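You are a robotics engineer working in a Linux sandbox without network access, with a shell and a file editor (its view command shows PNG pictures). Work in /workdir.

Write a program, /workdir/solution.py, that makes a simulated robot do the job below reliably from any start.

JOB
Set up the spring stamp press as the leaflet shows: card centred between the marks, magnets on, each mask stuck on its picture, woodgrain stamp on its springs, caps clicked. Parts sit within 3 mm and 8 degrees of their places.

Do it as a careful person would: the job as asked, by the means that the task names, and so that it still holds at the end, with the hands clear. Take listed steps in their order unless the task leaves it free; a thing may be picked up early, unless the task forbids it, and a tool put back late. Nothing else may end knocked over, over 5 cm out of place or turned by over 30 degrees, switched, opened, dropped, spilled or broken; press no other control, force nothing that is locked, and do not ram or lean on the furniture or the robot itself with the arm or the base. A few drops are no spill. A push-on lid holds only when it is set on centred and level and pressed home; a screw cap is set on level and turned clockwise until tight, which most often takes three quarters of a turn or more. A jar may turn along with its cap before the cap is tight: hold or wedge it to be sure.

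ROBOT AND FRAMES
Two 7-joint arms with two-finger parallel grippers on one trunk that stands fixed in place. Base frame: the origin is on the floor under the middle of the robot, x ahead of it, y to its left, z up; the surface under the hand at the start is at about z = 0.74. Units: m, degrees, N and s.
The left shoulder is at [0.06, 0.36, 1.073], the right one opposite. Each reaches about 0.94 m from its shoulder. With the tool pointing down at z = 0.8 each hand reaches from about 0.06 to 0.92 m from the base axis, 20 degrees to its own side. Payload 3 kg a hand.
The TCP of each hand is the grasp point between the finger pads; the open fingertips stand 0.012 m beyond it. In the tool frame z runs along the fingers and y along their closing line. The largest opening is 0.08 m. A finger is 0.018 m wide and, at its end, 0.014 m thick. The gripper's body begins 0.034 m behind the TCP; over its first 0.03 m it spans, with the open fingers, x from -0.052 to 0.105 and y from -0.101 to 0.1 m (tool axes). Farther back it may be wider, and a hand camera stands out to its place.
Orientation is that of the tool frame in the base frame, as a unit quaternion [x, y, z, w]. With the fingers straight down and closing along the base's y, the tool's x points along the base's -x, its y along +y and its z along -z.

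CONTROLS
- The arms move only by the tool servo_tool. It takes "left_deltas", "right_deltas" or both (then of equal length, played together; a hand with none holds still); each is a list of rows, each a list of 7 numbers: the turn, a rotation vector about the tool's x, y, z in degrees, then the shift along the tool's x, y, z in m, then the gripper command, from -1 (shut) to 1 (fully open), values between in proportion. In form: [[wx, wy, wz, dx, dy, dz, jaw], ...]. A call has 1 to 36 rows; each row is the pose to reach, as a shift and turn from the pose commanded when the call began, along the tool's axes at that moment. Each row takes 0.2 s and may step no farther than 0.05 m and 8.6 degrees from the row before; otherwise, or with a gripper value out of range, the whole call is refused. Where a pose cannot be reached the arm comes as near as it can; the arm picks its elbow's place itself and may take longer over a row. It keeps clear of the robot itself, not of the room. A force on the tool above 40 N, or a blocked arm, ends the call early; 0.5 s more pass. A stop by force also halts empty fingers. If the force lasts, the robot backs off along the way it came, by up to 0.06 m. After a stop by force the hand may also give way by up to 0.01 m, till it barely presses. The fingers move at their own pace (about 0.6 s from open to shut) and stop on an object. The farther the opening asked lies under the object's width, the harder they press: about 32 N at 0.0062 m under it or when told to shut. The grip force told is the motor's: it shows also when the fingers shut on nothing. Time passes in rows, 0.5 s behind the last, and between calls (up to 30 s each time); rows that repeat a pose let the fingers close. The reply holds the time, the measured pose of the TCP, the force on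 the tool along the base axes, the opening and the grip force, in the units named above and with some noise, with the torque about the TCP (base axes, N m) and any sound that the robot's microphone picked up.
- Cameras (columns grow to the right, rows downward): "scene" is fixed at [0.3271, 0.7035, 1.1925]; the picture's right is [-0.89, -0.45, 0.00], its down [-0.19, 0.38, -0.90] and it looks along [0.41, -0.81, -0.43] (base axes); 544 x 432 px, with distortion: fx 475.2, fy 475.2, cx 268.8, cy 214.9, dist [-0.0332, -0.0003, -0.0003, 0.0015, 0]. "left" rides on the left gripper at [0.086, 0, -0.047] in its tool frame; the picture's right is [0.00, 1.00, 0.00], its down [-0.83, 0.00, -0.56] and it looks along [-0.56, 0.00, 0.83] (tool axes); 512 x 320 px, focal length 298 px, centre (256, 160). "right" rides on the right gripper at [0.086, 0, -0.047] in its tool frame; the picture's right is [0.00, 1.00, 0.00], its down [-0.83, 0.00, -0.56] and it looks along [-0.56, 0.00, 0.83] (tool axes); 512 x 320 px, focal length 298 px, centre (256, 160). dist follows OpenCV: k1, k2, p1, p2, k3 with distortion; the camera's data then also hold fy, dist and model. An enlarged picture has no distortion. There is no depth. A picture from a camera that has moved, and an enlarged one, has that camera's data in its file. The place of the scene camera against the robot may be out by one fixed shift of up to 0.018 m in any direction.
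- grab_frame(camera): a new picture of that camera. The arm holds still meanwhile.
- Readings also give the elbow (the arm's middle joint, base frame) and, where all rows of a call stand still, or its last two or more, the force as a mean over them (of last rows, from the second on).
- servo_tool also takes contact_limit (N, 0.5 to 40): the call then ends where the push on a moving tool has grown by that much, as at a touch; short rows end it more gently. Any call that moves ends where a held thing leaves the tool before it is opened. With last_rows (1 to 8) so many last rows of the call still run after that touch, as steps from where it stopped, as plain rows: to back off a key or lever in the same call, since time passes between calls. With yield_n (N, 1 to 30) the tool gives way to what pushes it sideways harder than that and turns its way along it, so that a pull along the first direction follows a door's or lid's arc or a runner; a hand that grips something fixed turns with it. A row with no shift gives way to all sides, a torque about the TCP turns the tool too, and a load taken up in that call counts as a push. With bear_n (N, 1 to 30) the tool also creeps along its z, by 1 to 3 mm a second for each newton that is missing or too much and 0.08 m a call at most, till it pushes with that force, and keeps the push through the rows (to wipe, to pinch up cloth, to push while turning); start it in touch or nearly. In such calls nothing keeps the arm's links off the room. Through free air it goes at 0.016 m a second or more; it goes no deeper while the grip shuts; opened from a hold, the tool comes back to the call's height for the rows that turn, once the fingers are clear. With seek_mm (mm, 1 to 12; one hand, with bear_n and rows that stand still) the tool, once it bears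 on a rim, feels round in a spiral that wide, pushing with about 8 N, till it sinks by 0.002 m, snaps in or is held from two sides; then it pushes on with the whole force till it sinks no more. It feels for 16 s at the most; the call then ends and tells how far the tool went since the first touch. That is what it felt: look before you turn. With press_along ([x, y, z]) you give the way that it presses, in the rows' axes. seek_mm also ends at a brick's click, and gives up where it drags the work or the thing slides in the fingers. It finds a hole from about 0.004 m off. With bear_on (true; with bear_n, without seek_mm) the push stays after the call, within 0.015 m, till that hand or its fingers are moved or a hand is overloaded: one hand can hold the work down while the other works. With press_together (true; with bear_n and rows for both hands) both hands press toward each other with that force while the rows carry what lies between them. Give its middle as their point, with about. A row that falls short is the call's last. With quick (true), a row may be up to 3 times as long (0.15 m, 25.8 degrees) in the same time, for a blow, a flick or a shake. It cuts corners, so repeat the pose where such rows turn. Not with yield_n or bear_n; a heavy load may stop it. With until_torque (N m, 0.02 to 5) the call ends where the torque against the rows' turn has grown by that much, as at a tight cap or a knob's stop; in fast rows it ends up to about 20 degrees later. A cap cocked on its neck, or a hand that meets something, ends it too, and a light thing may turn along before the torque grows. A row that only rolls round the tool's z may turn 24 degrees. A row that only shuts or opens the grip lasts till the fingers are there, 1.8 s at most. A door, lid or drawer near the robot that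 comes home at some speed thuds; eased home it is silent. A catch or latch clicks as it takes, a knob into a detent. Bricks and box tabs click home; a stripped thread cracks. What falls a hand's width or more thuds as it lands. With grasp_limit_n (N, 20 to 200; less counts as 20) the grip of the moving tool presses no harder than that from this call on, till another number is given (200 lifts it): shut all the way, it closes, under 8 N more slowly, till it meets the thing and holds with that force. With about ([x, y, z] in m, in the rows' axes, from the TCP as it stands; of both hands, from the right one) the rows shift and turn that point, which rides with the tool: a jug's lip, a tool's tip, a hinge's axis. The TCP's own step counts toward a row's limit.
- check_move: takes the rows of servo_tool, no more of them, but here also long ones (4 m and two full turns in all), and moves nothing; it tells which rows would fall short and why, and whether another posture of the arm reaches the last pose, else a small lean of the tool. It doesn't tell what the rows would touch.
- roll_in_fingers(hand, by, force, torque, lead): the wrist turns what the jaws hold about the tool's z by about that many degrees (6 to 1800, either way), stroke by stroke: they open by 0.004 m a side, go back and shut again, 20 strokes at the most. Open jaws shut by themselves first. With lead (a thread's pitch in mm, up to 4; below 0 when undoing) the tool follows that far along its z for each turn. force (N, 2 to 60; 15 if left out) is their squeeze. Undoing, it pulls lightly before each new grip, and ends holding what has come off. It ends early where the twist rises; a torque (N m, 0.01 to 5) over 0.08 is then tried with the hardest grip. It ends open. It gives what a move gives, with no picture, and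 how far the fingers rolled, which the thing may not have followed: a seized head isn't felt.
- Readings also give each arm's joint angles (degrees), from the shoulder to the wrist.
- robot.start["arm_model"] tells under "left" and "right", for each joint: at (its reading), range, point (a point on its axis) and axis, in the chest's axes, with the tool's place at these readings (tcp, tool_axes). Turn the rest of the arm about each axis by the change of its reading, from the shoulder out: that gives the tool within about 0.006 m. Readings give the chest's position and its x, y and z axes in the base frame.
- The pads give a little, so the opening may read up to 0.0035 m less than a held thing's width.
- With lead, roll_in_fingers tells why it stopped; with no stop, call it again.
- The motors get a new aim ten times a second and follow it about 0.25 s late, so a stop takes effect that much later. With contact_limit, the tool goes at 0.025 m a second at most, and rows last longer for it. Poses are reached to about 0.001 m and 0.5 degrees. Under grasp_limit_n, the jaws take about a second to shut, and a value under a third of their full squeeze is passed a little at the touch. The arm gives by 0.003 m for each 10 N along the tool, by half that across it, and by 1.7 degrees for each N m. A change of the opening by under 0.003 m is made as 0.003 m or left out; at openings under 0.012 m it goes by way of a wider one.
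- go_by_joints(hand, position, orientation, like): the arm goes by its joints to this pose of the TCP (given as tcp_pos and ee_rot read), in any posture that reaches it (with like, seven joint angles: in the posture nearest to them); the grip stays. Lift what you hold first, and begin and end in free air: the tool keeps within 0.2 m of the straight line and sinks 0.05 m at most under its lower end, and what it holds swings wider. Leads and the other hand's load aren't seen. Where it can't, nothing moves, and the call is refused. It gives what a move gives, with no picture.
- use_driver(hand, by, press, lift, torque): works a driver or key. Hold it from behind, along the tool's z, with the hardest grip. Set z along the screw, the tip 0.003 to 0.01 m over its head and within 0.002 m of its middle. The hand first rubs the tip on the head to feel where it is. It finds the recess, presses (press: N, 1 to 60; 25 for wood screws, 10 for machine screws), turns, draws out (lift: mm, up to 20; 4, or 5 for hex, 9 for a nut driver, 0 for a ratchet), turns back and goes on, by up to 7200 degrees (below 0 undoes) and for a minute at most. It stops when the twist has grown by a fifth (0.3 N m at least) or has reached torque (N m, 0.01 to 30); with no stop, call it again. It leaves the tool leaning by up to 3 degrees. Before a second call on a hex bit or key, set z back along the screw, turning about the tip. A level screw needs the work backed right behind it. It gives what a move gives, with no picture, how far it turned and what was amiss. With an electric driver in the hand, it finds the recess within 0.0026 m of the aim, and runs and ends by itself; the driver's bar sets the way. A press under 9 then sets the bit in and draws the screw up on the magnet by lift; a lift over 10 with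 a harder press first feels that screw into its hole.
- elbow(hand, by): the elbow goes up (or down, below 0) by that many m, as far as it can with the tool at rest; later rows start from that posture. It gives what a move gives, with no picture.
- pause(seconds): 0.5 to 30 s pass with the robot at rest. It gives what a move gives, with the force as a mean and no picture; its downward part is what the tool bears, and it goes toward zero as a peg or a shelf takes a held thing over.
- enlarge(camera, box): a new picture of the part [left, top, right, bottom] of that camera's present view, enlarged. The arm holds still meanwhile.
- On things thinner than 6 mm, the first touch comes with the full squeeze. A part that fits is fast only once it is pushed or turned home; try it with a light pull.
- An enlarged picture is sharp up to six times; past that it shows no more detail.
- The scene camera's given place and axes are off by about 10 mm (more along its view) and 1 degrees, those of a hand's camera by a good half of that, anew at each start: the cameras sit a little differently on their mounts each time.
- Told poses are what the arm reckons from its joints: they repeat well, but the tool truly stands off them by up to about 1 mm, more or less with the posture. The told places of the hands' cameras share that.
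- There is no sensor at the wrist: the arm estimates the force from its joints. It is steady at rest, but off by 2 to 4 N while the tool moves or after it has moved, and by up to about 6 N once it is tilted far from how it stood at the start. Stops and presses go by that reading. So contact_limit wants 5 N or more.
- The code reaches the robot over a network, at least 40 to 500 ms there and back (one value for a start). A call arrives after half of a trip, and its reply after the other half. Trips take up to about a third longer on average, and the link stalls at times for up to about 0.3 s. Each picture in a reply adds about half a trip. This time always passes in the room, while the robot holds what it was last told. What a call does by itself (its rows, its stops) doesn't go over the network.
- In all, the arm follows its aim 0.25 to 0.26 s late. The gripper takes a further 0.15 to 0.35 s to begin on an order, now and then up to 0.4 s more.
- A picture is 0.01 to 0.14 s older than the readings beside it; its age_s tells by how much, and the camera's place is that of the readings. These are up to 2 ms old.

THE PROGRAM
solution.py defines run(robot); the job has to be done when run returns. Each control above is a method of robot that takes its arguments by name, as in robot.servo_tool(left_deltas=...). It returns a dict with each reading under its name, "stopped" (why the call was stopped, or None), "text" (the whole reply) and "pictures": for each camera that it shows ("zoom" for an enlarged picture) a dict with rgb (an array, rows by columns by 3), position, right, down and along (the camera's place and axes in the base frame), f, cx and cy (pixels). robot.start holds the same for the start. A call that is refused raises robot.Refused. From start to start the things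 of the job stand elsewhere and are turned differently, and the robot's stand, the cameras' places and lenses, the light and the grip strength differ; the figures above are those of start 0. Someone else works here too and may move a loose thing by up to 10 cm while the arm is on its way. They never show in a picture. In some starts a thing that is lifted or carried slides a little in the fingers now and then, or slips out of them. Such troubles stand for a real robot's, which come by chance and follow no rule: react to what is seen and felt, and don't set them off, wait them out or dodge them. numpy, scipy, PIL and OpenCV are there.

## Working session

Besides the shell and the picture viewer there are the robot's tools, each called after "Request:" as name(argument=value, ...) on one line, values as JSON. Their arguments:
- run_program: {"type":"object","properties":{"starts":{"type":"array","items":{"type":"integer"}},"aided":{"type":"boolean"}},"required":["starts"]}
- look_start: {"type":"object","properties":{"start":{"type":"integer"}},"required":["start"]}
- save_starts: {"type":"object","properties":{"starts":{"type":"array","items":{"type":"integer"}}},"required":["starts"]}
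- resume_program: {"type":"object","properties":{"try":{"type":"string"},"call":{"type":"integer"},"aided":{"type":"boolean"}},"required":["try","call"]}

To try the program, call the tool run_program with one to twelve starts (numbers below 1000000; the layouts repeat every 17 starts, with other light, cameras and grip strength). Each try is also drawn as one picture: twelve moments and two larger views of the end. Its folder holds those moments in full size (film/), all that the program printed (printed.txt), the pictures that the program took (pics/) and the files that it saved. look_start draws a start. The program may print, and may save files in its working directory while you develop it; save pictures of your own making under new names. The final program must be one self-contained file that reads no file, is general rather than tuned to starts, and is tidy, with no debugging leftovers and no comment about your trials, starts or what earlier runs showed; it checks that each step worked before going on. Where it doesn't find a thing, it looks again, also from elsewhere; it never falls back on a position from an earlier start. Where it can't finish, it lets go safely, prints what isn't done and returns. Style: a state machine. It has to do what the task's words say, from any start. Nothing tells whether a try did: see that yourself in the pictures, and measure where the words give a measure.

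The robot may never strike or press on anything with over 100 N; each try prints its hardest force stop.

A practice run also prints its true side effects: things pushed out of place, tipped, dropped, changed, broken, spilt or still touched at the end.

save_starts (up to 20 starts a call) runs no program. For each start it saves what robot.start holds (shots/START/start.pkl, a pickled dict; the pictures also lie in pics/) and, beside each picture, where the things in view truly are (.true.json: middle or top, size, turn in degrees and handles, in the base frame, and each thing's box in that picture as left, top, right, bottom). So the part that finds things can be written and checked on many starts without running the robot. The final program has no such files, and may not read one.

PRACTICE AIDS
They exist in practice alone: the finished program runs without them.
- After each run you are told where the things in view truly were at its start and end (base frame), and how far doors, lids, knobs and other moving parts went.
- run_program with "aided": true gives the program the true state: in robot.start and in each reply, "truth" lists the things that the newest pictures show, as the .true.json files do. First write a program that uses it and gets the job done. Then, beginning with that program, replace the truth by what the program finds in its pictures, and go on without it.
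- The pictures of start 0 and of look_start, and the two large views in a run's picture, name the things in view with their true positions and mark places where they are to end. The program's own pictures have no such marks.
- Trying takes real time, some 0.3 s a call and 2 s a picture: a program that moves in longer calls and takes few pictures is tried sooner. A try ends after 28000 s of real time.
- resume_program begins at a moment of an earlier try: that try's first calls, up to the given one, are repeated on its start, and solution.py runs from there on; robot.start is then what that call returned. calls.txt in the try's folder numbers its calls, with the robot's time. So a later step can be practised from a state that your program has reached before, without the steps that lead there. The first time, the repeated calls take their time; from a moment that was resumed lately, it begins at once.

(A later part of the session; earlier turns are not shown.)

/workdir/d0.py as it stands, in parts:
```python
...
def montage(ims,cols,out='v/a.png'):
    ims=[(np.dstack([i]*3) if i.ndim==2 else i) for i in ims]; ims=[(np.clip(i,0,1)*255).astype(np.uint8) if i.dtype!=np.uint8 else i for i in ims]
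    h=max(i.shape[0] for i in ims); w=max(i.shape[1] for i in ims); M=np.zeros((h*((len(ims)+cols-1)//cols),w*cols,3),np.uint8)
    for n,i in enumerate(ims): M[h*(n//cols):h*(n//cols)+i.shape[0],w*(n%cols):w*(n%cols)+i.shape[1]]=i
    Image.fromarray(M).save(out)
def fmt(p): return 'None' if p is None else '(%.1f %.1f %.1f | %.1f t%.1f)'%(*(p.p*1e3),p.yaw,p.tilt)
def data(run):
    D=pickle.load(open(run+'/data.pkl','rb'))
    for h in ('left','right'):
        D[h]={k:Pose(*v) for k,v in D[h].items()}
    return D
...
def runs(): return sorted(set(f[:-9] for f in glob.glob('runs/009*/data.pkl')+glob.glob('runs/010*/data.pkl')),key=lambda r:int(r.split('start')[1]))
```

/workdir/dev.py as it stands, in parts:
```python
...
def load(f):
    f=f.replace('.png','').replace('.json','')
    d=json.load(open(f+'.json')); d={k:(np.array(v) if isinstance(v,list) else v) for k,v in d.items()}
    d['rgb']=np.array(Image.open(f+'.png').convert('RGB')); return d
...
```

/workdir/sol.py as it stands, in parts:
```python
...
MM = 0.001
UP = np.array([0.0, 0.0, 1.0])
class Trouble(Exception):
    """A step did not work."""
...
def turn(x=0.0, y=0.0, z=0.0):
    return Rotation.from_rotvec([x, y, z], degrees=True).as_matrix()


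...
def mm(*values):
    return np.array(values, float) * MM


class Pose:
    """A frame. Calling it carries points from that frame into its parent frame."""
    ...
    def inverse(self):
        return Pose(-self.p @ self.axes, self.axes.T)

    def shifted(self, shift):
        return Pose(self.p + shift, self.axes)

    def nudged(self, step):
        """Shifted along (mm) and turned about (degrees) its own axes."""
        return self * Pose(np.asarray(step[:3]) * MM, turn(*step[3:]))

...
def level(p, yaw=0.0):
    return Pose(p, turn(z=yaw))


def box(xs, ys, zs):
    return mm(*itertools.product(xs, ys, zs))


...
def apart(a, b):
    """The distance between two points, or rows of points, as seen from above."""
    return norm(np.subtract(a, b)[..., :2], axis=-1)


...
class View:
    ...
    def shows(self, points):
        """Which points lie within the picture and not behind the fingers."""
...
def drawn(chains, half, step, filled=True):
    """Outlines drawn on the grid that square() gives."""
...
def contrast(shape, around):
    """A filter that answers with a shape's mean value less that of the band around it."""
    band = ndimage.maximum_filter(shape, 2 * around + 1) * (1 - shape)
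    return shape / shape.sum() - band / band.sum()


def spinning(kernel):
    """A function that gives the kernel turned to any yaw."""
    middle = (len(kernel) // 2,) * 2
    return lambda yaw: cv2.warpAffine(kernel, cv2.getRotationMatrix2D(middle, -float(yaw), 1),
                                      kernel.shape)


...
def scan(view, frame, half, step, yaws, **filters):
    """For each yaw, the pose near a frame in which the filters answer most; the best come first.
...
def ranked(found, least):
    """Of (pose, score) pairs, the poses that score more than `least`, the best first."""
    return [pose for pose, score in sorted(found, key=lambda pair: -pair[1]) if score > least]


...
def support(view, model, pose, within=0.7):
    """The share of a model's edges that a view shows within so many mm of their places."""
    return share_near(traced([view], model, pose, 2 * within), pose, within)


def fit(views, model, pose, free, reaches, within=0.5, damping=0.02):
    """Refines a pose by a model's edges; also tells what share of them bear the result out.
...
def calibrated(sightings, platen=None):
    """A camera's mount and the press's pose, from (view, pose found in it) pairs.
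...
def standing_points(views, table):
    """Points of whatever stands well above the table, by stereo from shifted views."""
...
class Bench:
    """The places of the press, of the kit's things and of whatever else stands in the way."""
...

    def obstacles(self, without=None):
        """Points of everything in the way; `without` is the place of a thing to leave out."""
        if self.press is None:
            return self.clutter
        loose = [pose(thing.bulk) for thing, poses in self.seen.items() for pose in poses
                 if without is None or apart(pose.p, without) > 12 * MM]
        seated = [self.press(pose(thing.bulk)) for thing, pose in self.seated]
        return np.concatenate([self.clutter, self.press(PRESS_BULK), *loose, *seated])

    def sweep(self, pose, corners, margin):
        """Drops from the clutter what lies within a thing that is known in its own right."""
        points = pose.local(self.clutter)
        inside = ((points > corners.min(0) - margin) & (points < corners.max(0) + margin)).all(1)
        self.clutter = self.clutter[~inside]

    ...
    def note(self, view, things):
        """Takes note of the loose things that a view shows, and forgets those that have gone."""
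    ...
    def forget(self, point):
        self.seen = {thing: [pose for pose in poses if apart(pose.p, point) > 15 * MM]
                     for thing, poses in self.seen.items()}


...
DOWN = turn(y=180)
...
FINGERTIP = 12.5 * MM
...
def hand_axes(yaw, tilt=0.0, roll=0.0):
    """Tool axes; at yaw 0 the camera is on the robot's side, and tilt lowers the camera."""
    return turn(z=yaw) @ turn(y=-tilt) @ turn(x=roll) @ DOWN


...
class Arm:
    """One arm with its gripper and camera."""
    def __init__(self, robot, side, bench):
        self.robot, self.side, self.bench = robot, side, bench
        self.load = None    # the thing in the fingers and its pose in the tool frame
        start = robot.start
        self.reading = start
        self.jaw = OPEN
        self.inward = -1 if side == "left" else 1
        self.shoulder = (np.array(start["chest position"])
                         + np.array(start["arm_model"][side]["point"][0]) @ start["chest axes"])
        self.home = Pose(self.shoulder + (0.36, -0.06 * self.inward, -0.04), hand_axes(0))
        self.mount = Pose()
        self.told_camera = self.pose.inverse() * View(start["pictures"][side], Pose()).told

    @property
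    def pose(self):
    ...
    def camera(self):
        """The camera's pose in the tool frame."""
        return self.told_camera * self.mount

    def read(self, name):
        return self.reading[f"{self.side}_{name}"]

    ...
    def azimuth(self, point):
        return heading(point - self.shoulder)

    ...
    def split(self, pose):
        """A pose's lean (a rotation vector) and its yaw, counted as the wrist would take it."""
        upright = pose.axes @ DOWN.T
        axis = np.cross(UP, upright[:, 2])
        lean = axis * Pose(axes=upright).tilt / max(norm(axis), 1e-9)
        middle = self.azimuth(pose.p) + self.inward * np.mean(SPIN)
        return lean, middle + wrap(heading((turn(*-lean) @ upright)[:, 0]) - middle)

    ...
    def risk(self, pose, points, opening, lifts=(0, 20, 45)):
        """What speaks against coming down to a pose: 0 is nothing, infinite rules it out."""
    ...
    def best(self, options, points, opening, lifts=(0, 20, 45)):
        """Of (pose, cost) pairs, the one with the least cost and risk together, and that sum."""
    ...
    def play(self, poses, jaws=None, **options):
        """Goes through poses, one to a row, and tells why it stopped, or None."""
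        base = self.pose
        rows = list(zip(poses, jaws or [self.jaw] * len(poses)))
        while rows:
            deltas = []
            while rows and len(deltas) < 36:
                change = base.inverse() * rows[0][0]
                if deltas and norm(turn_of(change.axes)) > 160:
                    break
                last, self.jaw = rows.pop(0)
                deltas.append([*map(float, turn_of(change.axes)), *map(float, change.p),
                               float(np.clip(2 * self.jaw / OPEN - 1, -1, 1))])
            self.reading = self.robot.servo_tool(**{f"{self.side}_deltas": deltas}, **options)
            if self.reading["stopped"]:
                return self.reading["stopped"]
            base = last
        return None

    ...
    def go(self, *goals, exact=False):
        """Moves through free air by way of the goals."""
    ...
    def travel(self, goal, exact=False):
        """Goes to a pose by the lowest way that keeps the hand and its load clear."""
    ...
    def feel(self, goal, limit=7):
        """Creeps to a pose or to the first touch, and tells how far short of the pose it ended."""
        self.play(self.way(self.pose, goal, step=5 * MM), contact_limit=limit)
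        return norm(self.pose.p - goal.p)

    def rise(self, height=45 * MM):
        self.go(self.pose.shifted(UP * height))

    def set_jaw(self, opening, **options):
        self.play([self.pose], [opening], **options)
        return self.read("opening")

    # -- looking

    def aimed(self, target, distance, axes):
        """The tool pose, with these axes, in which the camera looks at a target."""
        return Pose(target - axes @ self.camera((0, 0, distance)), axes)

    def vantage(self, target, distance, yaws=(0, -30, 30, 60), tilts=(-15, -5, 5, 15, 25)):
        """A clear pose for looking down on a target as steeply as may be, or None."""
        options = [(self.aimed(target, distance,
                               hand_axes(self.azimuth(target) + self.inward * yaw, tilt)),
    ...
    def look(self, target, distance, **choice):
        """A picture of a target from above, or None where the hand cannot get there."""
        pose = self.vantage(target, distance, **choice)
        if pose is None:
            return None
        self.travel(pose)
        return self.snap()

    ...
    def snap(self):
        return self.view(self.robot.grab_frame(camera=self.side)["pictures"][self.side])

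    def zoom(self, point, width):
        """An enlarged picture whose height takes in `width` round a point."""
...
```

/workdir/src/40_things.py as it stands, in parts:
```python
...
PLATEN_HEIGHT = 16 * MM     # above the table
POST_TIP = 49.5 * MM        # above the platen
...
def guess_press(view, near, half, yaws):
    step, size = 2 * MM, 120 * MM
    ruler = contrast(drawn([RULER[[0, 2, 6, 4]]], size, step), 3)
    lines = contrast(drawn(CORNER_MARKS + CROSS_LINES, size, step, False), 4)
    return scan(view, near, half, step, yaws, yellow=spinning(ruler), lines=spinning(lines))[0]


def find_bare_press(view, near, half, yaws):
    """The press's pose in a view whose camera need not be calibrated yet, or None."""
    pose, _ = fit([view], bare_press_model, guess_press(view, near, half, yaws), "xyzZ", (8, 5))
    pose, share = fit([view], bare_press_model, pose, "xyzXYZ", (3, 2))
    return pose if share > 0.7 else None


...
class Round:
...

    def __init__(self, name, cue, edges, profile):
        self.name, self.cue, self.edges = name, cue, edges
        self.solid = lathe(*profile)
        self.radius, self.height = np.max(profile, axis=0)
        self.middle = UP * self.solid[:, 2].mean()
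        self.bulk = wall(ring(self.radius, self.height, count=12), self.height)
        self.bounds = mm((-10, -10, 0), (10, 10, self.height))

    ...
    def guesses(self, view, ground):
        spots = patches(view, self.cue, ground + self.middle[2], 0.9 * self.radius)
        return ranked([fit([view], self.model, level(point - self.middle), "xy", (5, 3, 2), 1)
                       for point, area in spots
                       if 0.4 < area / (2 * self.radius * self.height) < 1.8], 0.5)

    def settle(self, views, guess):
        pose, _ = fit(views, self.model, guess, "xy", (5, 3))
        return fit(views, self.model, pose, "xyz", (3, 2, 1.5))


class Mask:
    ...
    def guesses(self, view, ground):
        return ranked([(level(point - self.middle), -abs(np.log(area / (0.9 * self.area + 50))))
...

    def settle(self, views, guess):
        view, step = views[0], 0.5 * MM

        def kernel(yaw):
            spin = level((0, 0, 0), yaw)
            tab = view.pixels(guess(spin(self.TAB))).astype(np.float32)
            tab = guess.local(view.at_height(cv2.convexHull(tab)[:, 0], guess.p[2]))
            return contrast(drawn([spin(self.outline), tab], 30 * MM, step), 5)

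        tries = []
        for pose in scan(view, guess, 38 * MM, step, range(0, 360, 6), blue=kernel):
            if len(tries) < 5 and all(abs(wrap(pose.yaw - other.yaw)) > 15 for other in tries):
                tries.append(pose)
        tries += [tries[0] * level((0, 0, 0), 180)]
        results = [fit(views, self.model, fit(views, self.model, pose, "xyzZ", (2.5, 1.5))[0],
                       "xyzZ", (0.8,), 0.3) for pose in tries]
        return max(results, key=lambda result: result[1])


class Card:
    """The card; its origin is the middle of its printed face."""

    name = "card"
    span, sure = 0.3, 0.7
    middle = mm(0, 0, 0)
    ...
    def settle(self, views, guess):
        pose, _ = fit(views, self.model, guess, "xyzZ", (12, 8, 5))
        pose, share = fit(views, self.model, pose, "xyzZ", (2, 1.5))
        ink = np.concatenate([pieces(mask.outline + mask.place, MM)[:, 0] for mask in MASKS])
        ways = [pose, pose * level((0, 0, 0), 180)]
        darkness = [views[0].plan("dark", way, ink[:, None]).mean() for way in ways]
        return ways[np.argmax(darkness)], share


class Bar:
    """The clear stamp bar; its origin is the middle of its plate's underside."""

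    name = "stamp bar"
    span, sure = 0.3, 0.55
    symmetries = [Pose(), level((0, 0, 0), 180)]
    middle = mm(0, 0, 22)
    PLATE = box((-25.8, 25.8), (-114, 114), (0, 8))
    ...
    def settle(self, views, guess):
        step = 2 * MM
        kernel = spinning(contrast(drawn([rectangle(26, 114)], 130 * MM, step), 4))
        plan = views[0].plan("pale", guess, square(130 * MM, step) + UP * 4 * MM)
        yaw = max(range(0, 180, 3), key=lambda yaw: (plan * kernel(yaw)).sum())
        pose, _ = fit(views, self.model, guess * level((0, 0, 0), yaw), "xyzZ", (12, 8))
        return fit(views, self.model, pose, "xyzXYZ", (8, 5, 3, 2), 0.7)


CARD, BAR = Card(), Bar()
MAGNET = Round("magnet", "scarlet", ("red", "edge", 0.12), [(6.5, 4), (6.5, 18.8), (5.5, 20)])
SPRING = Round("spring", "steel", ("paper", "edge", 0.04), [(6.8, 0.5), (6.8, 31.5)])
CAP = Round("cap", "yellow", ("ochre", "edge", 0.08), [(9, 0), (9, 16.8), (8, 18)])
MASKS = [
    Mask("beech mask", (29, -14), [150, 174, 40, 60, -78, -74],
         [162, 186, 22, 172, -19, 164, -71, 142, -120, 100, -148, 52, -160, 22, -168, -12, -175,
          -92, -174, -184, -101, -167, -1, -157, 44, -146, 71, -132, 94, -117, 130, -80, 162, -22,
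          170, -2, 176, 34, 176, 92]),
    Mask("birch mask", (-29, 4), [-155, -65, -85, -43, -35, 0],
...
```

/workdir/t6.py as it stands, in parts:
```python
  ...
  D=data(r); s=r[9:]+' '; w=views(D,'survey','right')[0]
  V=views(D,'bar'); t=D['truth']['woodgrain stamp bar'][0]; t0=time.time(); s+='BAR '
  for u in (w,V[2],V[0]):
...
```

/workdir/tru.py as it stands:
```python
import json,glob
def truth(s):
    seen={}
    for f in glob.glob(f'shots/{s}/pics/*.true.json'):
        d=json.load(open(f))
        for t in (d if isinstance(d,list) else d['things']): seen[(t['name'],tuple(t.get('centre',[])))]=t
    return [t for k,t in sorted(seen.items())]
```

```bash
cd /workdir; cat > src/70_steps.py <<'P'
# ---------------------------------------------------------------- the steps of the leaflet

class Grip:
    """A way to hold a thing: the tool's pose in the thing's frame, and the jaws' openings."""

    def __init__(self, tips, yaw, tilt, width, slack):
        axes, lean = hand_axes(yaw, tilt), np.radians(abs(tilt))
        pads = tips + 6.5 * np.cos(lean) + 9 * np.sin(lean)
        self.pose = Pose(mm(0, 0, pads) - axes @ mm(0, 0, 6), axes)
        self.width, self.wide, self.loose = mm(width, width + slack, width + 7)
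        self.cost = (tilt / 25) ** 2


class Step:
    """One part of the leaflet: a thing, its place on the press and how it gets there."""

    side = "right"
    squeeze = 20
    clearance = 22 * MM     # from the thing's place up to where it is first held over it
    TILTS = range(-35, 26, 5)

    def __init__(self, name, thing, place, grips=()):
        self.name, self.thing, self.place, self.grips = name, thing, level(place), grips
        self.found = self.view = self.grip = None

    def target(self, bench):
        return bench.press * self.place

    def reach_for(self, arm, pose, held, points, opening):
        """The best tool pose for having the thing in a pose, and what speaks against it."""
        return arm.best([(pose * way * held, 0) for way in self.thing.symmetries], points, opening)

    def plan(self, arm):
        """Chooses a grip that suits both ends of the way; gives the tool's pose at the thing."""
        points, plans = arm.bench.obstacles(without=self.found.p), []
        for grip in self.grips:
            tool, here = self.reach_for(arm, self.found, grip.pose, points, grip.wide)
            _, there = self.reach_for(arm, self.target(arm.bench), grip.pose, points, grip.loose)
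            plans.append(((grip, tool), -grip.cost - here - there))
        if not ranked(plans, -100):
            raise Trouble(f"no grip on the {self.name} is clear of its surroundings")
        self.grip, tool = ranked(plans, -100)[0]
        return tool

    def look_again(self, arm):
        """Makes sure from close by that the thing is still there, and refines its pose."""
        view = arm.zoom(self.found(self.thing.middle), self.thing.span)
        pose, _ = self.thing.refine([self.view, view], self.found)
        if support(view, self.thing.model, pose) < self.thing.sure - 0.2:
            raise Trouble(f"the {self.name} is no longer where it was")
        return pose

    def pick(self, arm):
        tool = self.plan(arm)
        arm.jaw = self.grip.wide
        arm.travel(tool.shifted(UP * 45 * MM))
        found = self.look_again(arm)
        tool, self.found = found * self.found.inverse() * tool, found
        arm.go(tool.shifted(UP * 28 * MM), exact=True)
        if arm.feel(tool) > 1.5 * MM and arm.feel(tool) > 1.5 * MM:
            raise Trouble(f"the fingers met something on their way to the {self.name}")
        arm.take(self.thing, found, self.grip.width, self.squeeze)
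        arm.rise(30 * MM)

    def in_hand(self, arm, view):
        """The thing's pose in the tool frame, as a view shows it between the fingers."""
        thing, held = arm.load
        pose, share = fit([view], thing.model, arm.pose * held, "xyzXYZ", (4, 3, 2, 1.5),
                          damping=0.7)
        return arm.pose.inverse() * pose if share > 0.5 else held

    def carry(self, arm):
        """Brings the thing over its place; gives the tool's pose for seating it."""
        bench = arm.bench
        tool, _ = self.reach_for(arm, self.target(bench), arm.load[1].inverse(), bench.obstacles(),
                                 self.grip.loose)
        if tool is None:
            raise Trouble(f"the hand cannot bring the {self.name} to its place")
        way = self.target(bench).inverse() * tool * arm.load[1]
        arm.travel(tool.shifted(UP * self.clearance))
        view = arm.snap()
        arm.check_load(self.grip.width)
        arm.load = self.thing, self.in_hand(arm, view)
        return self.target(bench) * way * arm.load[1].inverse()

    def lower(self, arm, tool):
        """Lowers the thing until it bears on its place."""
        arm.go(tool.shifted(UP * self.clearance), tool.shifted(UP * 7 * MM), exact=True)
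        if arm.feel(tool.shifted(-UP * 4 * MM)) > 7 * MM:
            raise Trouble(f"the {self.name} met something above its place")

    def seat(self, arm, tool):
        self.lower(arm, tool)
        arm.let_go(self.grip.loose)

    def inspect(self, arm):
        """The thing's pose in the frame of its place, or None where it is not seen there."""
        target = self.target(arm.bench)
        view = arm.zoom(target(self.thing.middle), self.thing.span)
        pose, share = self.thing.verify(view, target)
        return target.inverse() * pose if share > self.thing.sure - 0.15 else None

    def is_right(self, error):
        return norm(error.p) < 2 * MM and abs(error.yaw) < 5


class MagnetStep(Step):
    def __init__(self, name, x, y):
        super().__init__(name, MAGNET, mm(x, y, 1), [Grip(7.5, 0, t, 13, 14) for t in self.TILTS])


class MaskStep(Step):
    side = "left"

    def __init__(self, mask):
        super().__init__(mask.name, mask, mask.place + mm(0, 0, 0.6),
                         [Grip(3.5, yaw, tilt, width, 12) for tilt in self.TILTS
                          for yaw, width in ((0, 1.6), (90, 12), (180, 1.6), (270, 12))])

    def target(self, bench):
        return bench.press * bench.card * self.place

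    def lower(self, arm, tool):
        """Sets the mask down and presses it on with about 10 N."""
        super().lower(arm, tool)
        touch = arm.pose
        arm.play([touch.shifted(-UP * depth * MM) for depth in (2, 4, 5, 5, 5, 5, 5, 5, 2, 0.5)])


class SpringStep(Step):
    clearance = POST_TIP + 12 * MM

    def __init__(self, name, y):
        super().__init__(name, SPRING, mm(0, y, -4), [Grip(13.5, 0, t, 14, 14) for t in self.TILTS])

    def lower(self, arm, tool):
        arm.go(tool.shifted(UP * self.clearance), exact=True)
        short = arm.feel(tool)
        if short > POST_TIP - 8 * MM:
            raise Trouble(f"the {self.name} did not go over its post")
        if short > 2 * MM:
            arm.feel(tool, 10)


class BarStep(Step):
    squeeze = 200
    clearance = 31 * MM

    def __init__(self):
        super().__init__(BAR.name, BAR, mm(0, 0, 28.3),
                         [Grip(14.5, yaw, tilt, 30, 24) for yaw in range(0, 180, 15)
                          for tilt in range(-20, 21, 5)])

    def lower(self, arm, tool):
        arm.go(tool.shifted(UP * self.clearance), exact=True)
        short = arm.feel(tool)
        if short > 2 * MM:
            arm.play([arm.pose] * 12, bear_n=7, yield_n=3,
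                     press_along=[float(v) for v in -arm.pose.axes[2]])
        if arm.pose.p[2] - tool.p[2] > 18 * MM:
            raise Trouble("the stamp bar did not go over the posts")

    def is_right(self, error):
        return norm(error.p) < 3 * MM and error.tilt < 3


class CapStep(Step):
    squeeze = 200

    def __init__(self, name, y):
        super().__init__(name, CAP, mm(0, y, 37), [Grip(4.5, 0, t, 18, 14) for t in self.TILTS])
        self.clicked = False

    def lower(self, arm, tool):
        arm.go(tool.shifted(UP * self.clearance), exact=True)
        arm.heard.clear()
        short = arm.feel(tool.shifted(-UP * 10 * MM)) - 10 * MM
        if short > 7 * MM:
            raise Trouble(f"the {self.name} did not go over its post")
        for limit in (16, 28):
            if not arm.heard:
                arm.feel(tool.shifted(-UP * 20 * MM), limit)
        self.clicked = bool(arm.heard)

    def is_right(self, error):
        return self.clicked and norm(error.p) < 3 * MM


class CardStep(Step):
    """The card is pinched where it juts out from its rest, and laid down over its far edge."""

    side = "left"
    squeeze = 200
    BITE, SIDEWAYS, LENGTH = 12 * MM, 40 * MM, 140 * MM
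    PROPPED = 117 * MM      # from the card's near edge to the far edge of its rest
    SKID = 7 * MM           # how far the card slides on as it sinks off the finger

    def __init__(self):
        super().__init__(CARD.name, CARD, mm(0, 0, 1))

    def holding(self, frame, hinge, length, slope, pitch, opening):
        """The tool pose in which the lower pad bears the near edge of a sloping card.

        The card rises at `slope` toward the robot from a hinge at y = `hinge` of a frame, and
        the fingers point `pitch` below the level.
        """
        edge = (self.SIDEWAYS, hinge, 0) + turn(x=-slope) @ (0, -length, 0)
        axes = turn(x=90 - pitch) @ DOWN
        return frame * Pose(edge - axes @ (0, -opening / 2, FINGERTIP - self.BITE), axes)

    def on_rest(self, slope):
        pitch = np.interp(slope, (0, 30), (57, 30))
        return self.holding(self.found, self.PROPPED - self.LENGTH / 2, self.PROPPED, slope, pitch,
                            self.BITE * np.tan(np.radians(pitch - slope)))

    def pick(self, arm):
        arm.jaw = 30 * MM
        arm.travel(self.on_rest(0).nudged((0, 0, -70, 0, 0, 0)))
        self.found = self.look_again(arm)
        tool = self.on_rest(0)
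        arm.go(tool.nudged((0, 0, -30, 0, 0, 0)), exact=True)
        if arm.feel(tool) > 1.5 * MM and arm.feel(tool) > 1.5 * MM:
            raise Trouble("the fingers met something on their way to the card")
        arm.set_jaw(0, grasp_limit_n=self.squeeze)
        arm.load = CARD, Pose(mm(40, 0, 70 + 12.5 - 12), (turn(x=90) @ DOWN).T)
        arm.go(*[self.on_rest(slope) for slope in range(2, 31, 2)])
        arm.rise(40 * MM)
        arm.bench.forget(self.found.p)

    def on_platen(self, bench, slope, opening):
        pitch = np.interp(slope, (7.5, 39), (63, 45))
        return self.holding(bench.press, self.LENGTH / 2 - self.SKID, self.LENGTH, slope, pitch,
                            opening)

    def carry(self, arm):
        tool = self.on_platen(arm.bench, 45, 0).shifted(UP * MM)
        arm.travel(tool.shifted(UP * 60 * MM))
        return tool

    def seat(self, arm, tool):
        arm.go(tool.shifted(UP * 10 * MM), tool, exact=True)
        arm.load = None
        arm.set_jaw(30 * MM)
        way = [self.on_platen(arm.bench, slope, 30 * MM) for slope in np.linspace(39, 7.5, 17)]
        back = arm.bench.press.axes @ mm(0, -2, 0.3)
        arm.go(*way, *[way[-1].shifted(back * k) for k in range(1, 7)])
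        arm.rise(90 * MM)

    def inspect(self, arm):
        target = self.target(arm.bench)
        pose, share = CARD.verify(arm.snap(), target)
        return target.inverse() * pose if share > CARD.sure else None

    def is_right(self, error):
        return norm(error.p) < 1.0 * MM and abs(error.yaw) < 0.8

    def centre(self, arm, error):
        """Slides the card to the middle under the tips of the spread fingers."""
        press, opening = arm.bench.press, 66 * MM
        options = [(press * error * level(mm(0, y, 1)) * Grip(0, yaw, tilt, 0, 0).pose,
                    (tilt / 5) ** 2 + (y / 15) ** 2 + abs(abs(yaw) - 90) / 30)
                   for y in (0, -15, -30) for yaw in range(-180, 180, 30) for tilt in (0, 5, 10)]
        tool, _ = arm.best(options, arm.bench.obstacles(), opening)
        if tool is None:
            raise Trouble("the hand cannot reach the card on the press")
        arm.jaw = opening
        arm.travel(tool.shifted(UP * 45 * MM))
        arm.go(tool.shifted(UP * 6 * MM), exact=True)
        arm.feel(tool.shifted(-UP * 6 * MM))
        pressed = arm.pose.shifted(-UP * 4 * MM)
        goal = press * error.inverse() * press.inverse() * pressed
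        slide = arm.between(pressed, goal, 1.5 * MM, 1.0)
        arm.play([pressed] * 3 + slide + [goal] * 4 + [goal.shifted(UP * h * MM) for h in (3, 6, 12)])
        arm.rise()


def leaflet():
    """The steps in the leaflet's order."""
    return [CardStep(), MagnetStep("far magnet", -42, 55), MagnetStep("near magnet", 42, -55),
            *map(MaskStep, MASKS), SpringStep("far spring", 100), SpringStep("near spring", -100),
            BarStep(), CapStep("far cap", 100), CapStep("near cap", -100)]
P
cat > src/80_job.py <<'P'
# ---------------------------------------------------------------- the state machine

class Job:
    """Each state is a method that does its work and returns the next state, or None at the end."""

    ATTEMPTS = 6
    KIT = {"left": [CARD, *MASKS], "right": [MAGNET, SPRING, CAP, BAR]}

    def __init__(self, robot):
        self.robot, self.bench = robot, Bench()
        self.arms = {side: Arm(robot, side, self.bench) for side in self.KIT}
        self.steps = leaflet()
        self.arm = self.seating = None
        self.attempts = 0

    @property
    def step(self):
        return self.steps[0]

    def run(self):
        state = self.calibrate
        while state:
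            try:
                state = state()
            except (Trouble, self.robot.Refused) as trouble:
                print(f"{self.step.name}: {trouble}")
                state = self.recover

    # -- getting to know the table

    def spots(self, arm):
        """Points spread over the table, beginning on the arm's own side."""
        return [np.array([x, y * -arm.inward, self.bench.table])
                for y in (0.25, 0.0, 0.48, -0.2) for x in (0.64, 0.78, 0.48)]

    def first_sight(self, arm):
        for spot in sorted(self.spots(arm), key=lambda spot: abs(spot[1])):
            view = arm.look(spot, 0.38, tilts=(0, 10, 20))
            pose = view and find_bare_press(view, level(spot + UP * PLATEN_HEIGHT), 0.3,
                                            range(0, 360, 4))
            if pose:
                return view, pose
        raise Trouble("the press is nowhere to be seen")

    def sightings(self, arm):
        """The press as one hand's camera sees it from many sides."""
        found = [self.first_sight(arm)]
        press = level(found[0][1].p, found[0][1].yaw)
        facing = turn(z=arm.azimuth(press.p))
        for yaw, tilt, roll in ((-70, 0, 0), (0, 0, -25), (0, -20, 0), (0, 15, 0), (0, 0, 25),
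                                (80, 0, 0)):
            axes = hand_axes(yaw * arm.inward, tilt, roll)
            pose, _ = arm.best([(arm.aimed(press.p, 0.25, facing @ turn(y=-lean) @ axes), lean)
                                for lean in range(0, 21, 5)], self.bench.obstacles(), 0, (0,))
            if pose:
                arm.travel(pose)
                view = arm.snap()
                found.append((view, find_bare_press(view, press, 0.15, (-2, 0, 2))))
        return [(view, pose) for view, pose in found if pose]

    def survey(self, arm):
        """Looks over the arm's side of the table for the kit and for what stands in the way."""
        bench, axes, views = self.bench, hand_axes(0, 12), []
        eye = bench.press.p + (-0.2, -0.17 * arm.inward, 0.32) - axes @ arm.camera.p
        for shift in ((0, 0, 0), (0, -0.06 * arm.inward, 0), (-0.045, 0, 0)):
            arm.travel(Pose(eye + shift, axes))
            views.append(arm.snap())
        bench.clutter = np.r_[bench.clutter, standing_points(views, bench.table)]
        bench.sweep(bench.press, box((-85, 85), (-105, 105), (0, 50)), 12 * MM)
        bench.note(views[0], self.KIT[arm.side])

    def feel_platen(self, arm):
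        """The platen's height, felt with the tips of the shut fingers."""
        press = self.bench.press
        tool, _ = arm.best([(press * level(mm(x, y, 0)) * Grip(0, yaw, 0, 0, 0).pose, 0)
                            for x in (-35, 0, 35) for y in (0, -50) for yaw in range(0, 360, 45)],
                           self.bench.obstacles(), 0)
        if tool is None:
            return None
        arm.travel(tool.shifted(UP * 60 * MM))
        arm.go(tool.shifted(UP * 12 * MM))
        short = arm.feel(tool.shifted(-UP * 8 * MM))
        height = arm.pose.p[2] - FINGERTIP
        arm.rise(60 * MM)
        return height if 2 * MM < short < 14 * MM else None

    def calibrate(self):
        for arm in self.arms.values():
            arm.jaw = 0
            arm.go(arm.home)
        for side in ("right", "left"):
            if self.arms[side].platen is None:
                arm = self.take_up(side)
                sightings = self.sightings(arm)
                arm.mount, press, error = calibrated(sightings)
                if len(sightings) < 5 or error > 0.3:
                    arm.mount = Pose()
                    raise Trouble("the pictures of the press do not agree")
                self.bench.put_press(press)
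                self.survey(arm)
                arm.mount, press, _ = calibrated(sightings, self.feel_platen(arm))
                arm.platen = press.p[2]
                self.bench.put_press(press)
        return self.find

    def take_up(self, side):
        """Makes that arm the working one, with the other one out of its way."""
        if self.arm and self.arm.side != side:
            self.arm.travel(self.arm.home)
        self.arm = self.arms[side]
        return self.arm

    def locate_press(self):
        """Looks at the press, which is loose, and leaves the camera over it."""
        arm, bench = self.arm, self.bench
        last = level((*bench.press.p[:2], arm.platen), bench.press.yaw)
        for distance, yaw in ((0.24, 0), (0.3, 45), (0.38, 0), (0.38, -45)):
            view = arm.look(last.p, distance, yaws=(yaw, yaw + 30))
            for anew in (False, True) if view else ():
                guess = guess_press(view, last, 0.25, range(-40, 41, 4)) if anew else last
                pose, share = fit([view], covered_press_model, guess, "xyZ", (6, 3, 1.5))
                if share > 0.6:
                    bench.put_press(pose)
                    if apart(pose.p, last.p) < 20 * MM:
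                        return
                    last = pose
                    break
        raise Trouble("the press is not where it was")

    # -- one step of the leaflet

    def begin(self):
        self.attempts = 0
        if self.step.side != self.arm.side:
            self.take_up(self.step.side)
            self.locate_press()
        return self.find

    def find(self):
        arm, bench, thing, tried = self.arm, self.bench, self.step.thing, []
        for spot in [pose.p for pose in bench.seen.get(thing, [])[:4]] + self.spots(arm):
            view = arm.look(spot, 0.26)
            if view is None:
                continue
            bench.note(view, self.KIT[arm.side])
            for guess in bench.seen[thing][:5]:
                if view.shows(guess(thing.bounds)).all():
                    close = arm.zoom(guess(thing.middle), thing.span)
                    pose, share = thing.settle([close], guess)
                    if share > thing.sure and -8 * MM < pose.p[2] - bench.table < 40 * MM:
                        self.step.found, self.step.view = pose, close
                        return self.pick
        raise Trouble("it is nowhere to be seen")

    def pick(self):
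        self.step.pick(self.arm)
        return self.carry

    def carry(self):
        self.seating = self.step.carry(self.arm)
        return self.seat

    def seat(self):
        self.step.seat(self.arm, self.seating)
        return self.check

    def check(self):
        step, bench = self.step, self.bench
        self.locate_press()
        self.error = step.inspect(self.arm)
        if self.error is None:
            return self.retry(self.find)
        if step.thing is CARD:
            bench.card = step.place * self.error
        if not step.is_right(self.error):
            bench.seen[step.thing] = [step.target(bench) * self.error]
            return self.retry(self.centre if step.thing is CARD else self.find)
        bench.seated.append((step.thing, bench.press.inverse() * step.target(bench)))
        bench.forget(step.target(bench).p)
        self.steps.pop(0)
        return self.begin if self.steps else self.finish

    def centre(self):
        self.bench.seen[CARD] = []
        self.step.centre(self.arm, self.error)
        return self.check

    # -- when something has gone wrong

    def retry(self, state):
        self.attempts += 1
        return state if self.attempts < self.ATTEMPTS else self.finish

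    def recover(self):
        self.attempts += 1
        if self.attempts >= self.ATTEMPTS:
            return self.finish if self.attempts == self.ATTEMPTS else None
        if self.arms["left"].platen is None:
            return self.calibrate
        self.arm.rise(30 * MM)
        return self.carry if self.arm.is_loaded() else self.check

    def finish(self):
        for arm in self.arms.values():
            arm.travel(arm.home)
        if self.steps:
            print("Not done:", ", ".join(step.name for step in self.steps))
        return None


def run(robot):
    Job(robot).run()
P
python3 - <<'P'
def edit(f,*pairs):
    t=open(f).read()
    for a,b in zip(pairs[::2],pairs[1::2]):
        assert t.count(a)==1,(t.count(a),a)
        t=t.replace(a,b)
    open(f,'w').write(t)
open('ed.py','w').write('''def edit(f,*pairs):
    t=open(f).read()
    for a,b in zip(pairs[::2],pairs[1::2]):
        assert t.count(a)==1,(t.count(a),a)
        t=t.replace(a,b)
    open(f,'w').write(t)
def between(f,a,b,new):
    t=open(f).read(); assert t.count(a)==1,(t.count(a),a)
    i=t.index(a); j=t.index(b,i) if b else len(t)
    open(f,'w').write(t[:i]+new+t[j:])
''')
edit('src/55_bench.py','''    def obstacles(''','''    def put_press(self, pose):
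        self.press, self.table = pose, pose.p[2] - PLATEN_HEIGHT

    def obstacles(''','''for thing, pose in self.seated]
''','''for thing, pose in self.seated if thing is not CARD]
''')
edit('src/60_arm.py','''        self.mount = Pose()
''','''        self.mount = Pose()
        self.platen = None  # the platen's height as this arm reckons it, once calibrated
        self.heard = []
''','''            if self.reading["stopped"]:
''','''            self.heard += [self.reading["heard"]] if self.reading.get("heard") else []
            if self.reading["stopped"]:
''','''    # -- looking
''','''    def is_loaded(self):
        return self.load is not None and self.read("opening") > 0.6 * MM

    def check_load(self, width):
        if not -3.5 * MM < self.read("opening") - width < 2 * MM or not self.is_loaded():
            raise Trouble("it is not between the fingers")

    def take(self, thing, pose, width, squeeze):
        self.load = thing, self.pose.inverse() * pose
        self.set_jaw(0, grasp_limit_n=squeeze)
        self.bench.forget(pose.p)
        self.check_load(width)

    def let_go(self, opening):
        self.load = None
        self.set_jaw(opening)
        self.rise()

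    # -- looking
''')
edit('src/40_things.py','''        return fit(views, self.model, pose, "xyz", (3, 2, 1.5))
''','''        return self.refine(views, pose)

    def refine(self, views, pose):
        return fit(views, self.model, pose, "xyz", (3, 2, 1.5))

    def verify(self, view, target):
        return fit([view], self.model, target, self.play, (4, 3, 2, 1.5))
''','''    def __init__(self, name, cue, edges, profile):
        self.name, self.cue, self.edges = name, cue, edges
''','''    def __init__(self, name, cue, edges, play, profile):
        self.name, self.cue, self.edges, self.play = name, cue, edges, play
''','0.12), [(6.5','0.12), "xy", [(6.5','0.04), [(6.8','0.04), "xyz", [(6.8','0.08), [(9','0.08), "xyz", [(9',
'''        return max(results, key=lambda result: result[1])
''','''        return max(results, key=lambda result: result[1])

    def refine(self, views, pose):
        return fit(views, self.model, pose, "xyzZ", (2.5, 1.5, 0.8))

    def verify(self, view, target):
        return fit([view], self.model, target, "xyZ", (3, 2, 1))
''','''        return ways[np.argmax(darkness)], share
''','''        return ways[np.argmax(darkness)], share

    def refine(self, views, pose):
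        return fit(views, self.model, pose, "xyzZ", (4, 2, 1.5))

    def verify(self, view, target):
        kernel = contrast(drawn([self.OUTLINE], 104 * MM, 2 * MM), 4)
        pose = scan(view, target, 0.14, 2 * MM, range(-30, 31, 3), paper=spinning(kernel))[0]
        return fit([view], self.model, pose, "xyZ", (4, 2, 1))
''','''        return fit(views, self.model, pose, "xyzXYZ", (8, 5, 3, 2), 0.7)
''','''        return fit(views, self.model, pose, "xyzXYZ", (8, 5, 3, 2), 0.7)

    def refine(self, views, pose):
        return fit(views, self.model, pose, "xyzXYZ", (4, 3, 2), 0.7)

    def verify(self, view, target):
        return fit([view], self.model, target, "xyzXZ", (4, 3, 2), 0.7, damping=0.5)
''')
P
./build; python3 - <<'P'
from sol import *
np.set_printoptions(precision=3,suppress=True)
print(turn(x=90-57)@DOWN)
c=CardStep(); T=c.holding(Pose(),.07,.14,45,45,0); card=Pose((0,.07,0),turn(x=-45))*Pose((0,-.07,0)); h=T.inverse()*card; print(h.p,h.axes, (turn(x=90)@DOWN).T)
P
```

```text
[[-1.     0.     0.   ]
 [ 0.     0.839  0.545]
 [-0.     0.545 -0.839]]
[ 0.04  -0.     0.071] [[-1.  0.  0.]
 [ 0. -0.  1.]
 [ 0.  1.  0.]] [[-1.  0. -0.]
 [ 0.  0.  1.]
 [ 0.  1. -0.]]
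```

```bash
cd /workdir; cat > t8.py <<'P'
from d0 import *
import types
for r in runs():
  D=data(r); n=int(r.split('start')[1]); robot=types.SimpleNamespace(start=pickle.load(open(f'shots/{n}/start.pkl','rb')))
  J=Job(robot); B=J.bench; B.put_press(D['left']['press']); s=r[9:]+' '; t0=time.time()
  for side,a in J.arms.items():
    a.mount=D[side]['mount']; V=views(D,'survey',side); B.clutter=np.r_[B.clutter,standing_points(V,B.table)]
    B.sweep(B.press, box((-85, 85), (-105, 105), (0, 50)), 12 * MM); B.note(V[0],J.KIT[side])
  s+=str([len(B.seen[k]) for k in B.seen]).replace(' ','')
  B.note(views(D,'masks')[0],J.KIT['left']); B.note(views(D,'parts')[0],J.KIT['right']); B.note(views(D,'bar')[0],J.KIT['right']); B.seen[CARD]=[]
  used={}
  for st in J.steps[1:]:
    name={'magnet':'red knob magnet','spring':'coil spring','cap':'yellow post cap','stamp bar':'woodgrain stamp bar'}.get(st.thing.name,'blue '+st.thing.name)
    k=used[name]=used.get(name,-1)+1; t=D['truth'][name][k]; a=J.arms[st.side]
    st.found=level([*t['centre'][:2],.748],t['yaw']) if st.thing is not BAR else BAR.guesses(views(D,'bar')[0],.748)[0]
    try:
      tool=st.plan(a); pts=B.obstacles(st.found.p); here=a.risk(tool,pts,st.grip.wide); tl,there=st.reach_for(a,st.target(B),st.grip.pose,pts,st.grip.loose)
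      tilt=np.degrees(np.arcsin(st.grip.pose.axes[2,0]))
      s+=' %s:%.0f%s %.0f+%.0f'%(st.thing.name[:3],-tilt,'F' if st.grip.width<.002 else '',here,there)
    except Trouble: s+=' %s:NONE'%st.thing.name[:3]
    B.forget(st.found.p); B.seated.append((st.thing,st.place))
  print(s,'%.0fs'%(time.time()-t0))
P
python3 t8.py
```

```text
start0 [1,4,4,4,3,5,2,0,2,1] mag:15 0+0 mag:0 0+0 bee:10 0+0 bir:NONE map:15 0+0 sma:5F 0+0 lar:-15F 0+2 spr:-15 0+8 spr:-10 0+7 sta:0 0+0 cap:10 0+2 cap:-5 0+2 22s
start1 [0,2,3,2,6,4,2,0,2,1] mag:0 0+0 mag:0 0+0 bee:0 0+0 bir:-25 2+0 map:5 0+0 sma:5F 0+0 lar:-15F 0+2 spr:10 0+7 spr:-10 0+7 sta:0 0+0 cap:5 0+2 cap:-5 0+2 22s
start2 [0,8,9,6,10,10,2,0,2,0] mag:10 0+1 mag:0 0+0 bee:5 0+0 bir:NONE map:10 0+0 sma:5F 0+0 lar:-15F 0+2 spr:20 0+7 spr:10 0+7 sta:0 0+0 cap:15 0+2 cap:-5 0+2 17s
start4 [0,5,6,3,9,8,2,2,1,1] mag:0 0+0 mag:0 0+0 bee:0 0+0 bir:-15 4+0 map:5 0+0 sma:0 0+1 lar:20F 0+1 spr:10 0+7 spr:-10 0+7 sta:0 0+0 cap:5 0+2 cap:-5 0+2 25s
start6 [1,3,3,2,2,4,2,2,2,0] mag:0 0+0 mag:5 0+0 bee:0 0+0 bir:-25 2+0 map:5 0+0 sma:0 0+1 lar:-15F 0+2 spr:-10 0+7 spr:-10 0+7 sta:0 0+0 cap:5 0+2 cap:-5 0+2 22s
start7 [0,5,6,5,5,7,2,2,3,1] mag:5 0+0 mag:0 0+0 bee:0 0+0 bir:0 0+0 map:5 0+0 sma:5F 0+0 lar:-10 0+2 spr:10 0+7 spr:-10 0+7 sta:0 0+0 cap:10 0+2 cap:-5 0+2 22s
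start8 [0,10,11,10,4,11,2,1,2,1] mag:-30 0+2 mag:0 0+0 bee:5 0+0 bir:5 0+0 map:10 0+1 sma:-5 0+1 lar:15F 0+2 spr:-35 0+9 spr:10 0+7 sta:5 0+0 cap:-30 0+5 cap:-5 0+2 17s
start9 [0,4,4,3,3,5,0,3,2,1] mag:0 0+0 mag:0 0+0 bee:20 0+0 bir:NONE map:-30 1+2 sma:5F 0+0 lar:20F 0+1 spr:10 0+7 spr:-10 0+7 sta:10 0+0 cap:10 0+2 cap:-5 0+2 18s
start10 [1,3,4,3,1,4,2,0,2,1] mag:10 0+1 mag:0 0+0 bee:0 0+0 bir:NONE map:5 0+0 sma:5F 0+0 lar:-15F 0+2 spr:20 0+7 spr:20 2+7 sta:-5 0+0 cap:15 0+2 cap:-5 0+2 19s
start12 [0,3,4,3,3,4,0,2,0,1] mag:5 0+0 mag:0 0+0 bee:0 0+0 bir:-15 4+0 map:5 0+0 sma:5F 0+0 lar:-15F 0+2 spr:10 0+7 spr:-10 0+7 sta:0 0+0 cap:10 0+2 cap:-5 0+2 21s
start13 [0,3,4,3,3,4,0,0,2,1] mag:25 0+2 mag:0 0+0 bee:10 0+0 bir:10 1+0 map:15 0+0 sma:0 0+1 lar:-5 0+2 spr:NONE spr:-10 0+7 sta:5 0+0 cap:-35 1+5 cap:-5 0+2 16s
start14 [0,3,4,2,2,4,2,1,2,0] mag:0 0+0 mag:0 0+0 bee:0 0+0 bir:10 3+0 map:5 0+0 sma:5F 0+0 lar:-10 0+2 spr:10 0+7 spr:-10 0+7 sta:0 0+0 cap:5 0+2 cap:-5 0+2 21s
start15 [1,3,3,2,3,4,2,3,2,1] mag:5 0+1 mag:0 0+0 bee:0 0+0 bir:-10 2+0 map:5 0+0 sma:0 0+1 lar:15F 0+2 spr:-35 1+6 spr:-15 0+7 sta:0 0+0 cap:20 1+2 cap:5 0+2 23s
```

```bash
cd /workdir; cat > t9.py <<'P'
from d0 import *
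import types
ims=[]
for r in [x for x in runs() if int(x.split('start')[1]) in (0,9,13)]:
  D=data(r); n=int(r.split('start')[1]); robot=types.SimpleNamespace(start=pickle.load(open(f'shots/{n}/start.pkl','rb')))
  J=Job(robot); B=J.bench; B.put_press(D['left']['press'])
  for side,a in J.arms.items():
    a.mount=D[side]['mount']; V=views(D,'survey',side); B.clutter=np.r_[B.clutter,standing_points(V,B.table)]
    B.sweep(B.press, box((-85, 85), (-105, 105), (0, 50)), 12 * MM); B.note(V[0],J.KIT[side])
  B.note(views(D,'masks')[0],J.KIT['left']); B.note(views(D,'parts')[0],J.KIT['right']); B.note(views(D,'bar')[0],J.KIT['right']); B.seen[CARD]=[]
  im=np.full((600,500,3),255,np.uint8); P=B.obstacles(); P=P[np.argsort(-P[:,2])]
  for p in P: cv2.circle(im,(int((p[0]-.45)*700),int((.5-p[1])*600)),1,tuple(int(c) for c in cv2.applyColorMap(np.uint8([[np.clip((p[2]-.74)/.17*255,0,255)]]),cv2.COLORMAP_JET)[0,0][::-1]),-1)
  ims.append(im)
  st=J.steps[4] if n!=13 else J.steps[8]; a=J.arms[st.side]
  t=D['truth']['blue birch mask' if n!=13 else 'coil spring'][0]; st.found=level([*t['centre'][:2],.748],t['yaw']); pts=B.obstacles(st.found.p); print(n,fmt(st.found))
  for y in (range(4) if n!=13 else [0]):
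    G=st.grips[y::4] if n!=13 else st.grips
    print('  pick',[int(min(99,st.reach_for(a,st.found,g.pose,pts,g.wide)[1])) for g in G],' place',[int(min(99,st.reach_for(a,st.target(B),g.pose,pts,g.loose)[1])) for g in G])
montage(ims,3)
P
python3 t9.py
```

```text
0 (841.0 291.0 748.0 | -57.0 t0.0)
  pick [99, 99, 99, 99, 99, 99, 99, 99, 99, 99, 99, 99, 99]  place [99, 99, 99, 99, 99, 99, 99, 2, 1, 0, 0, 0, 0]
  pick [99, 99, 99, 99, 99, 99, 99, 99, 99, 99, 99, 99, 99]  place [99, 0, 0, 0, 0, 0, 0, 0, 0, 0, 1, 1, 1]
  pick [99, 99, 99, 99, 99, 99, 99, 99, 99, 99, 99, 99, 99]  place [99, 99, 99, 99, 99, 99, 99, 99, 99, 99, 99, 99, 99]
  pick [99, 99, 99, 99, 99, 99, 99, 99, 99, 99, 99, 99, 99]  place [1, 0, 0, 0, 0, 0, 0, 0, 0, 0, 0, 0, 0]
9 (846.0 166.0 748.0 | 11.0 t0.0)
  pick [99, 99, 99, 99, 99, 99, 99, 99, 99, 99, 99, 99, 99]  place [99, 99, 99, 99, 99, 99, 99, 99, 2, 0, 0, 0, 0]
  pick [99, 99, 99, 99, 99, 99, 99, 99, 99, 99, 99, 99, 99]  place [99, 99, 99, 99, 99, 99, 99, 99, 0, 0, 0, 0, 0]
  pick [99, 99, 99, 99, 99, 99, 99, 99, 99, 99, 99, 99, 99]  place [99, 99, 99, 99, 99, 99, 99, 99, 99, 99, 99, 99, 99]
  pick [99, 99, 99, 99, 99, 99, 99, 99, 99, 99, 2, 2, 99]  place [1, 0, 0, 0, 0, 0, 1, 99, 99, 99, 99, 99, 99]
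13 (765.0 -250.0 748.0 | -100.0 t0.0)
  pick [0, 0, 0, 0, 0, 0, 0, 0, 0, 0, 0, 0, 0]  place [99, 99, 99, 99, 99, 99, 99, 99, 99, 99, 99, 99, 99]
```

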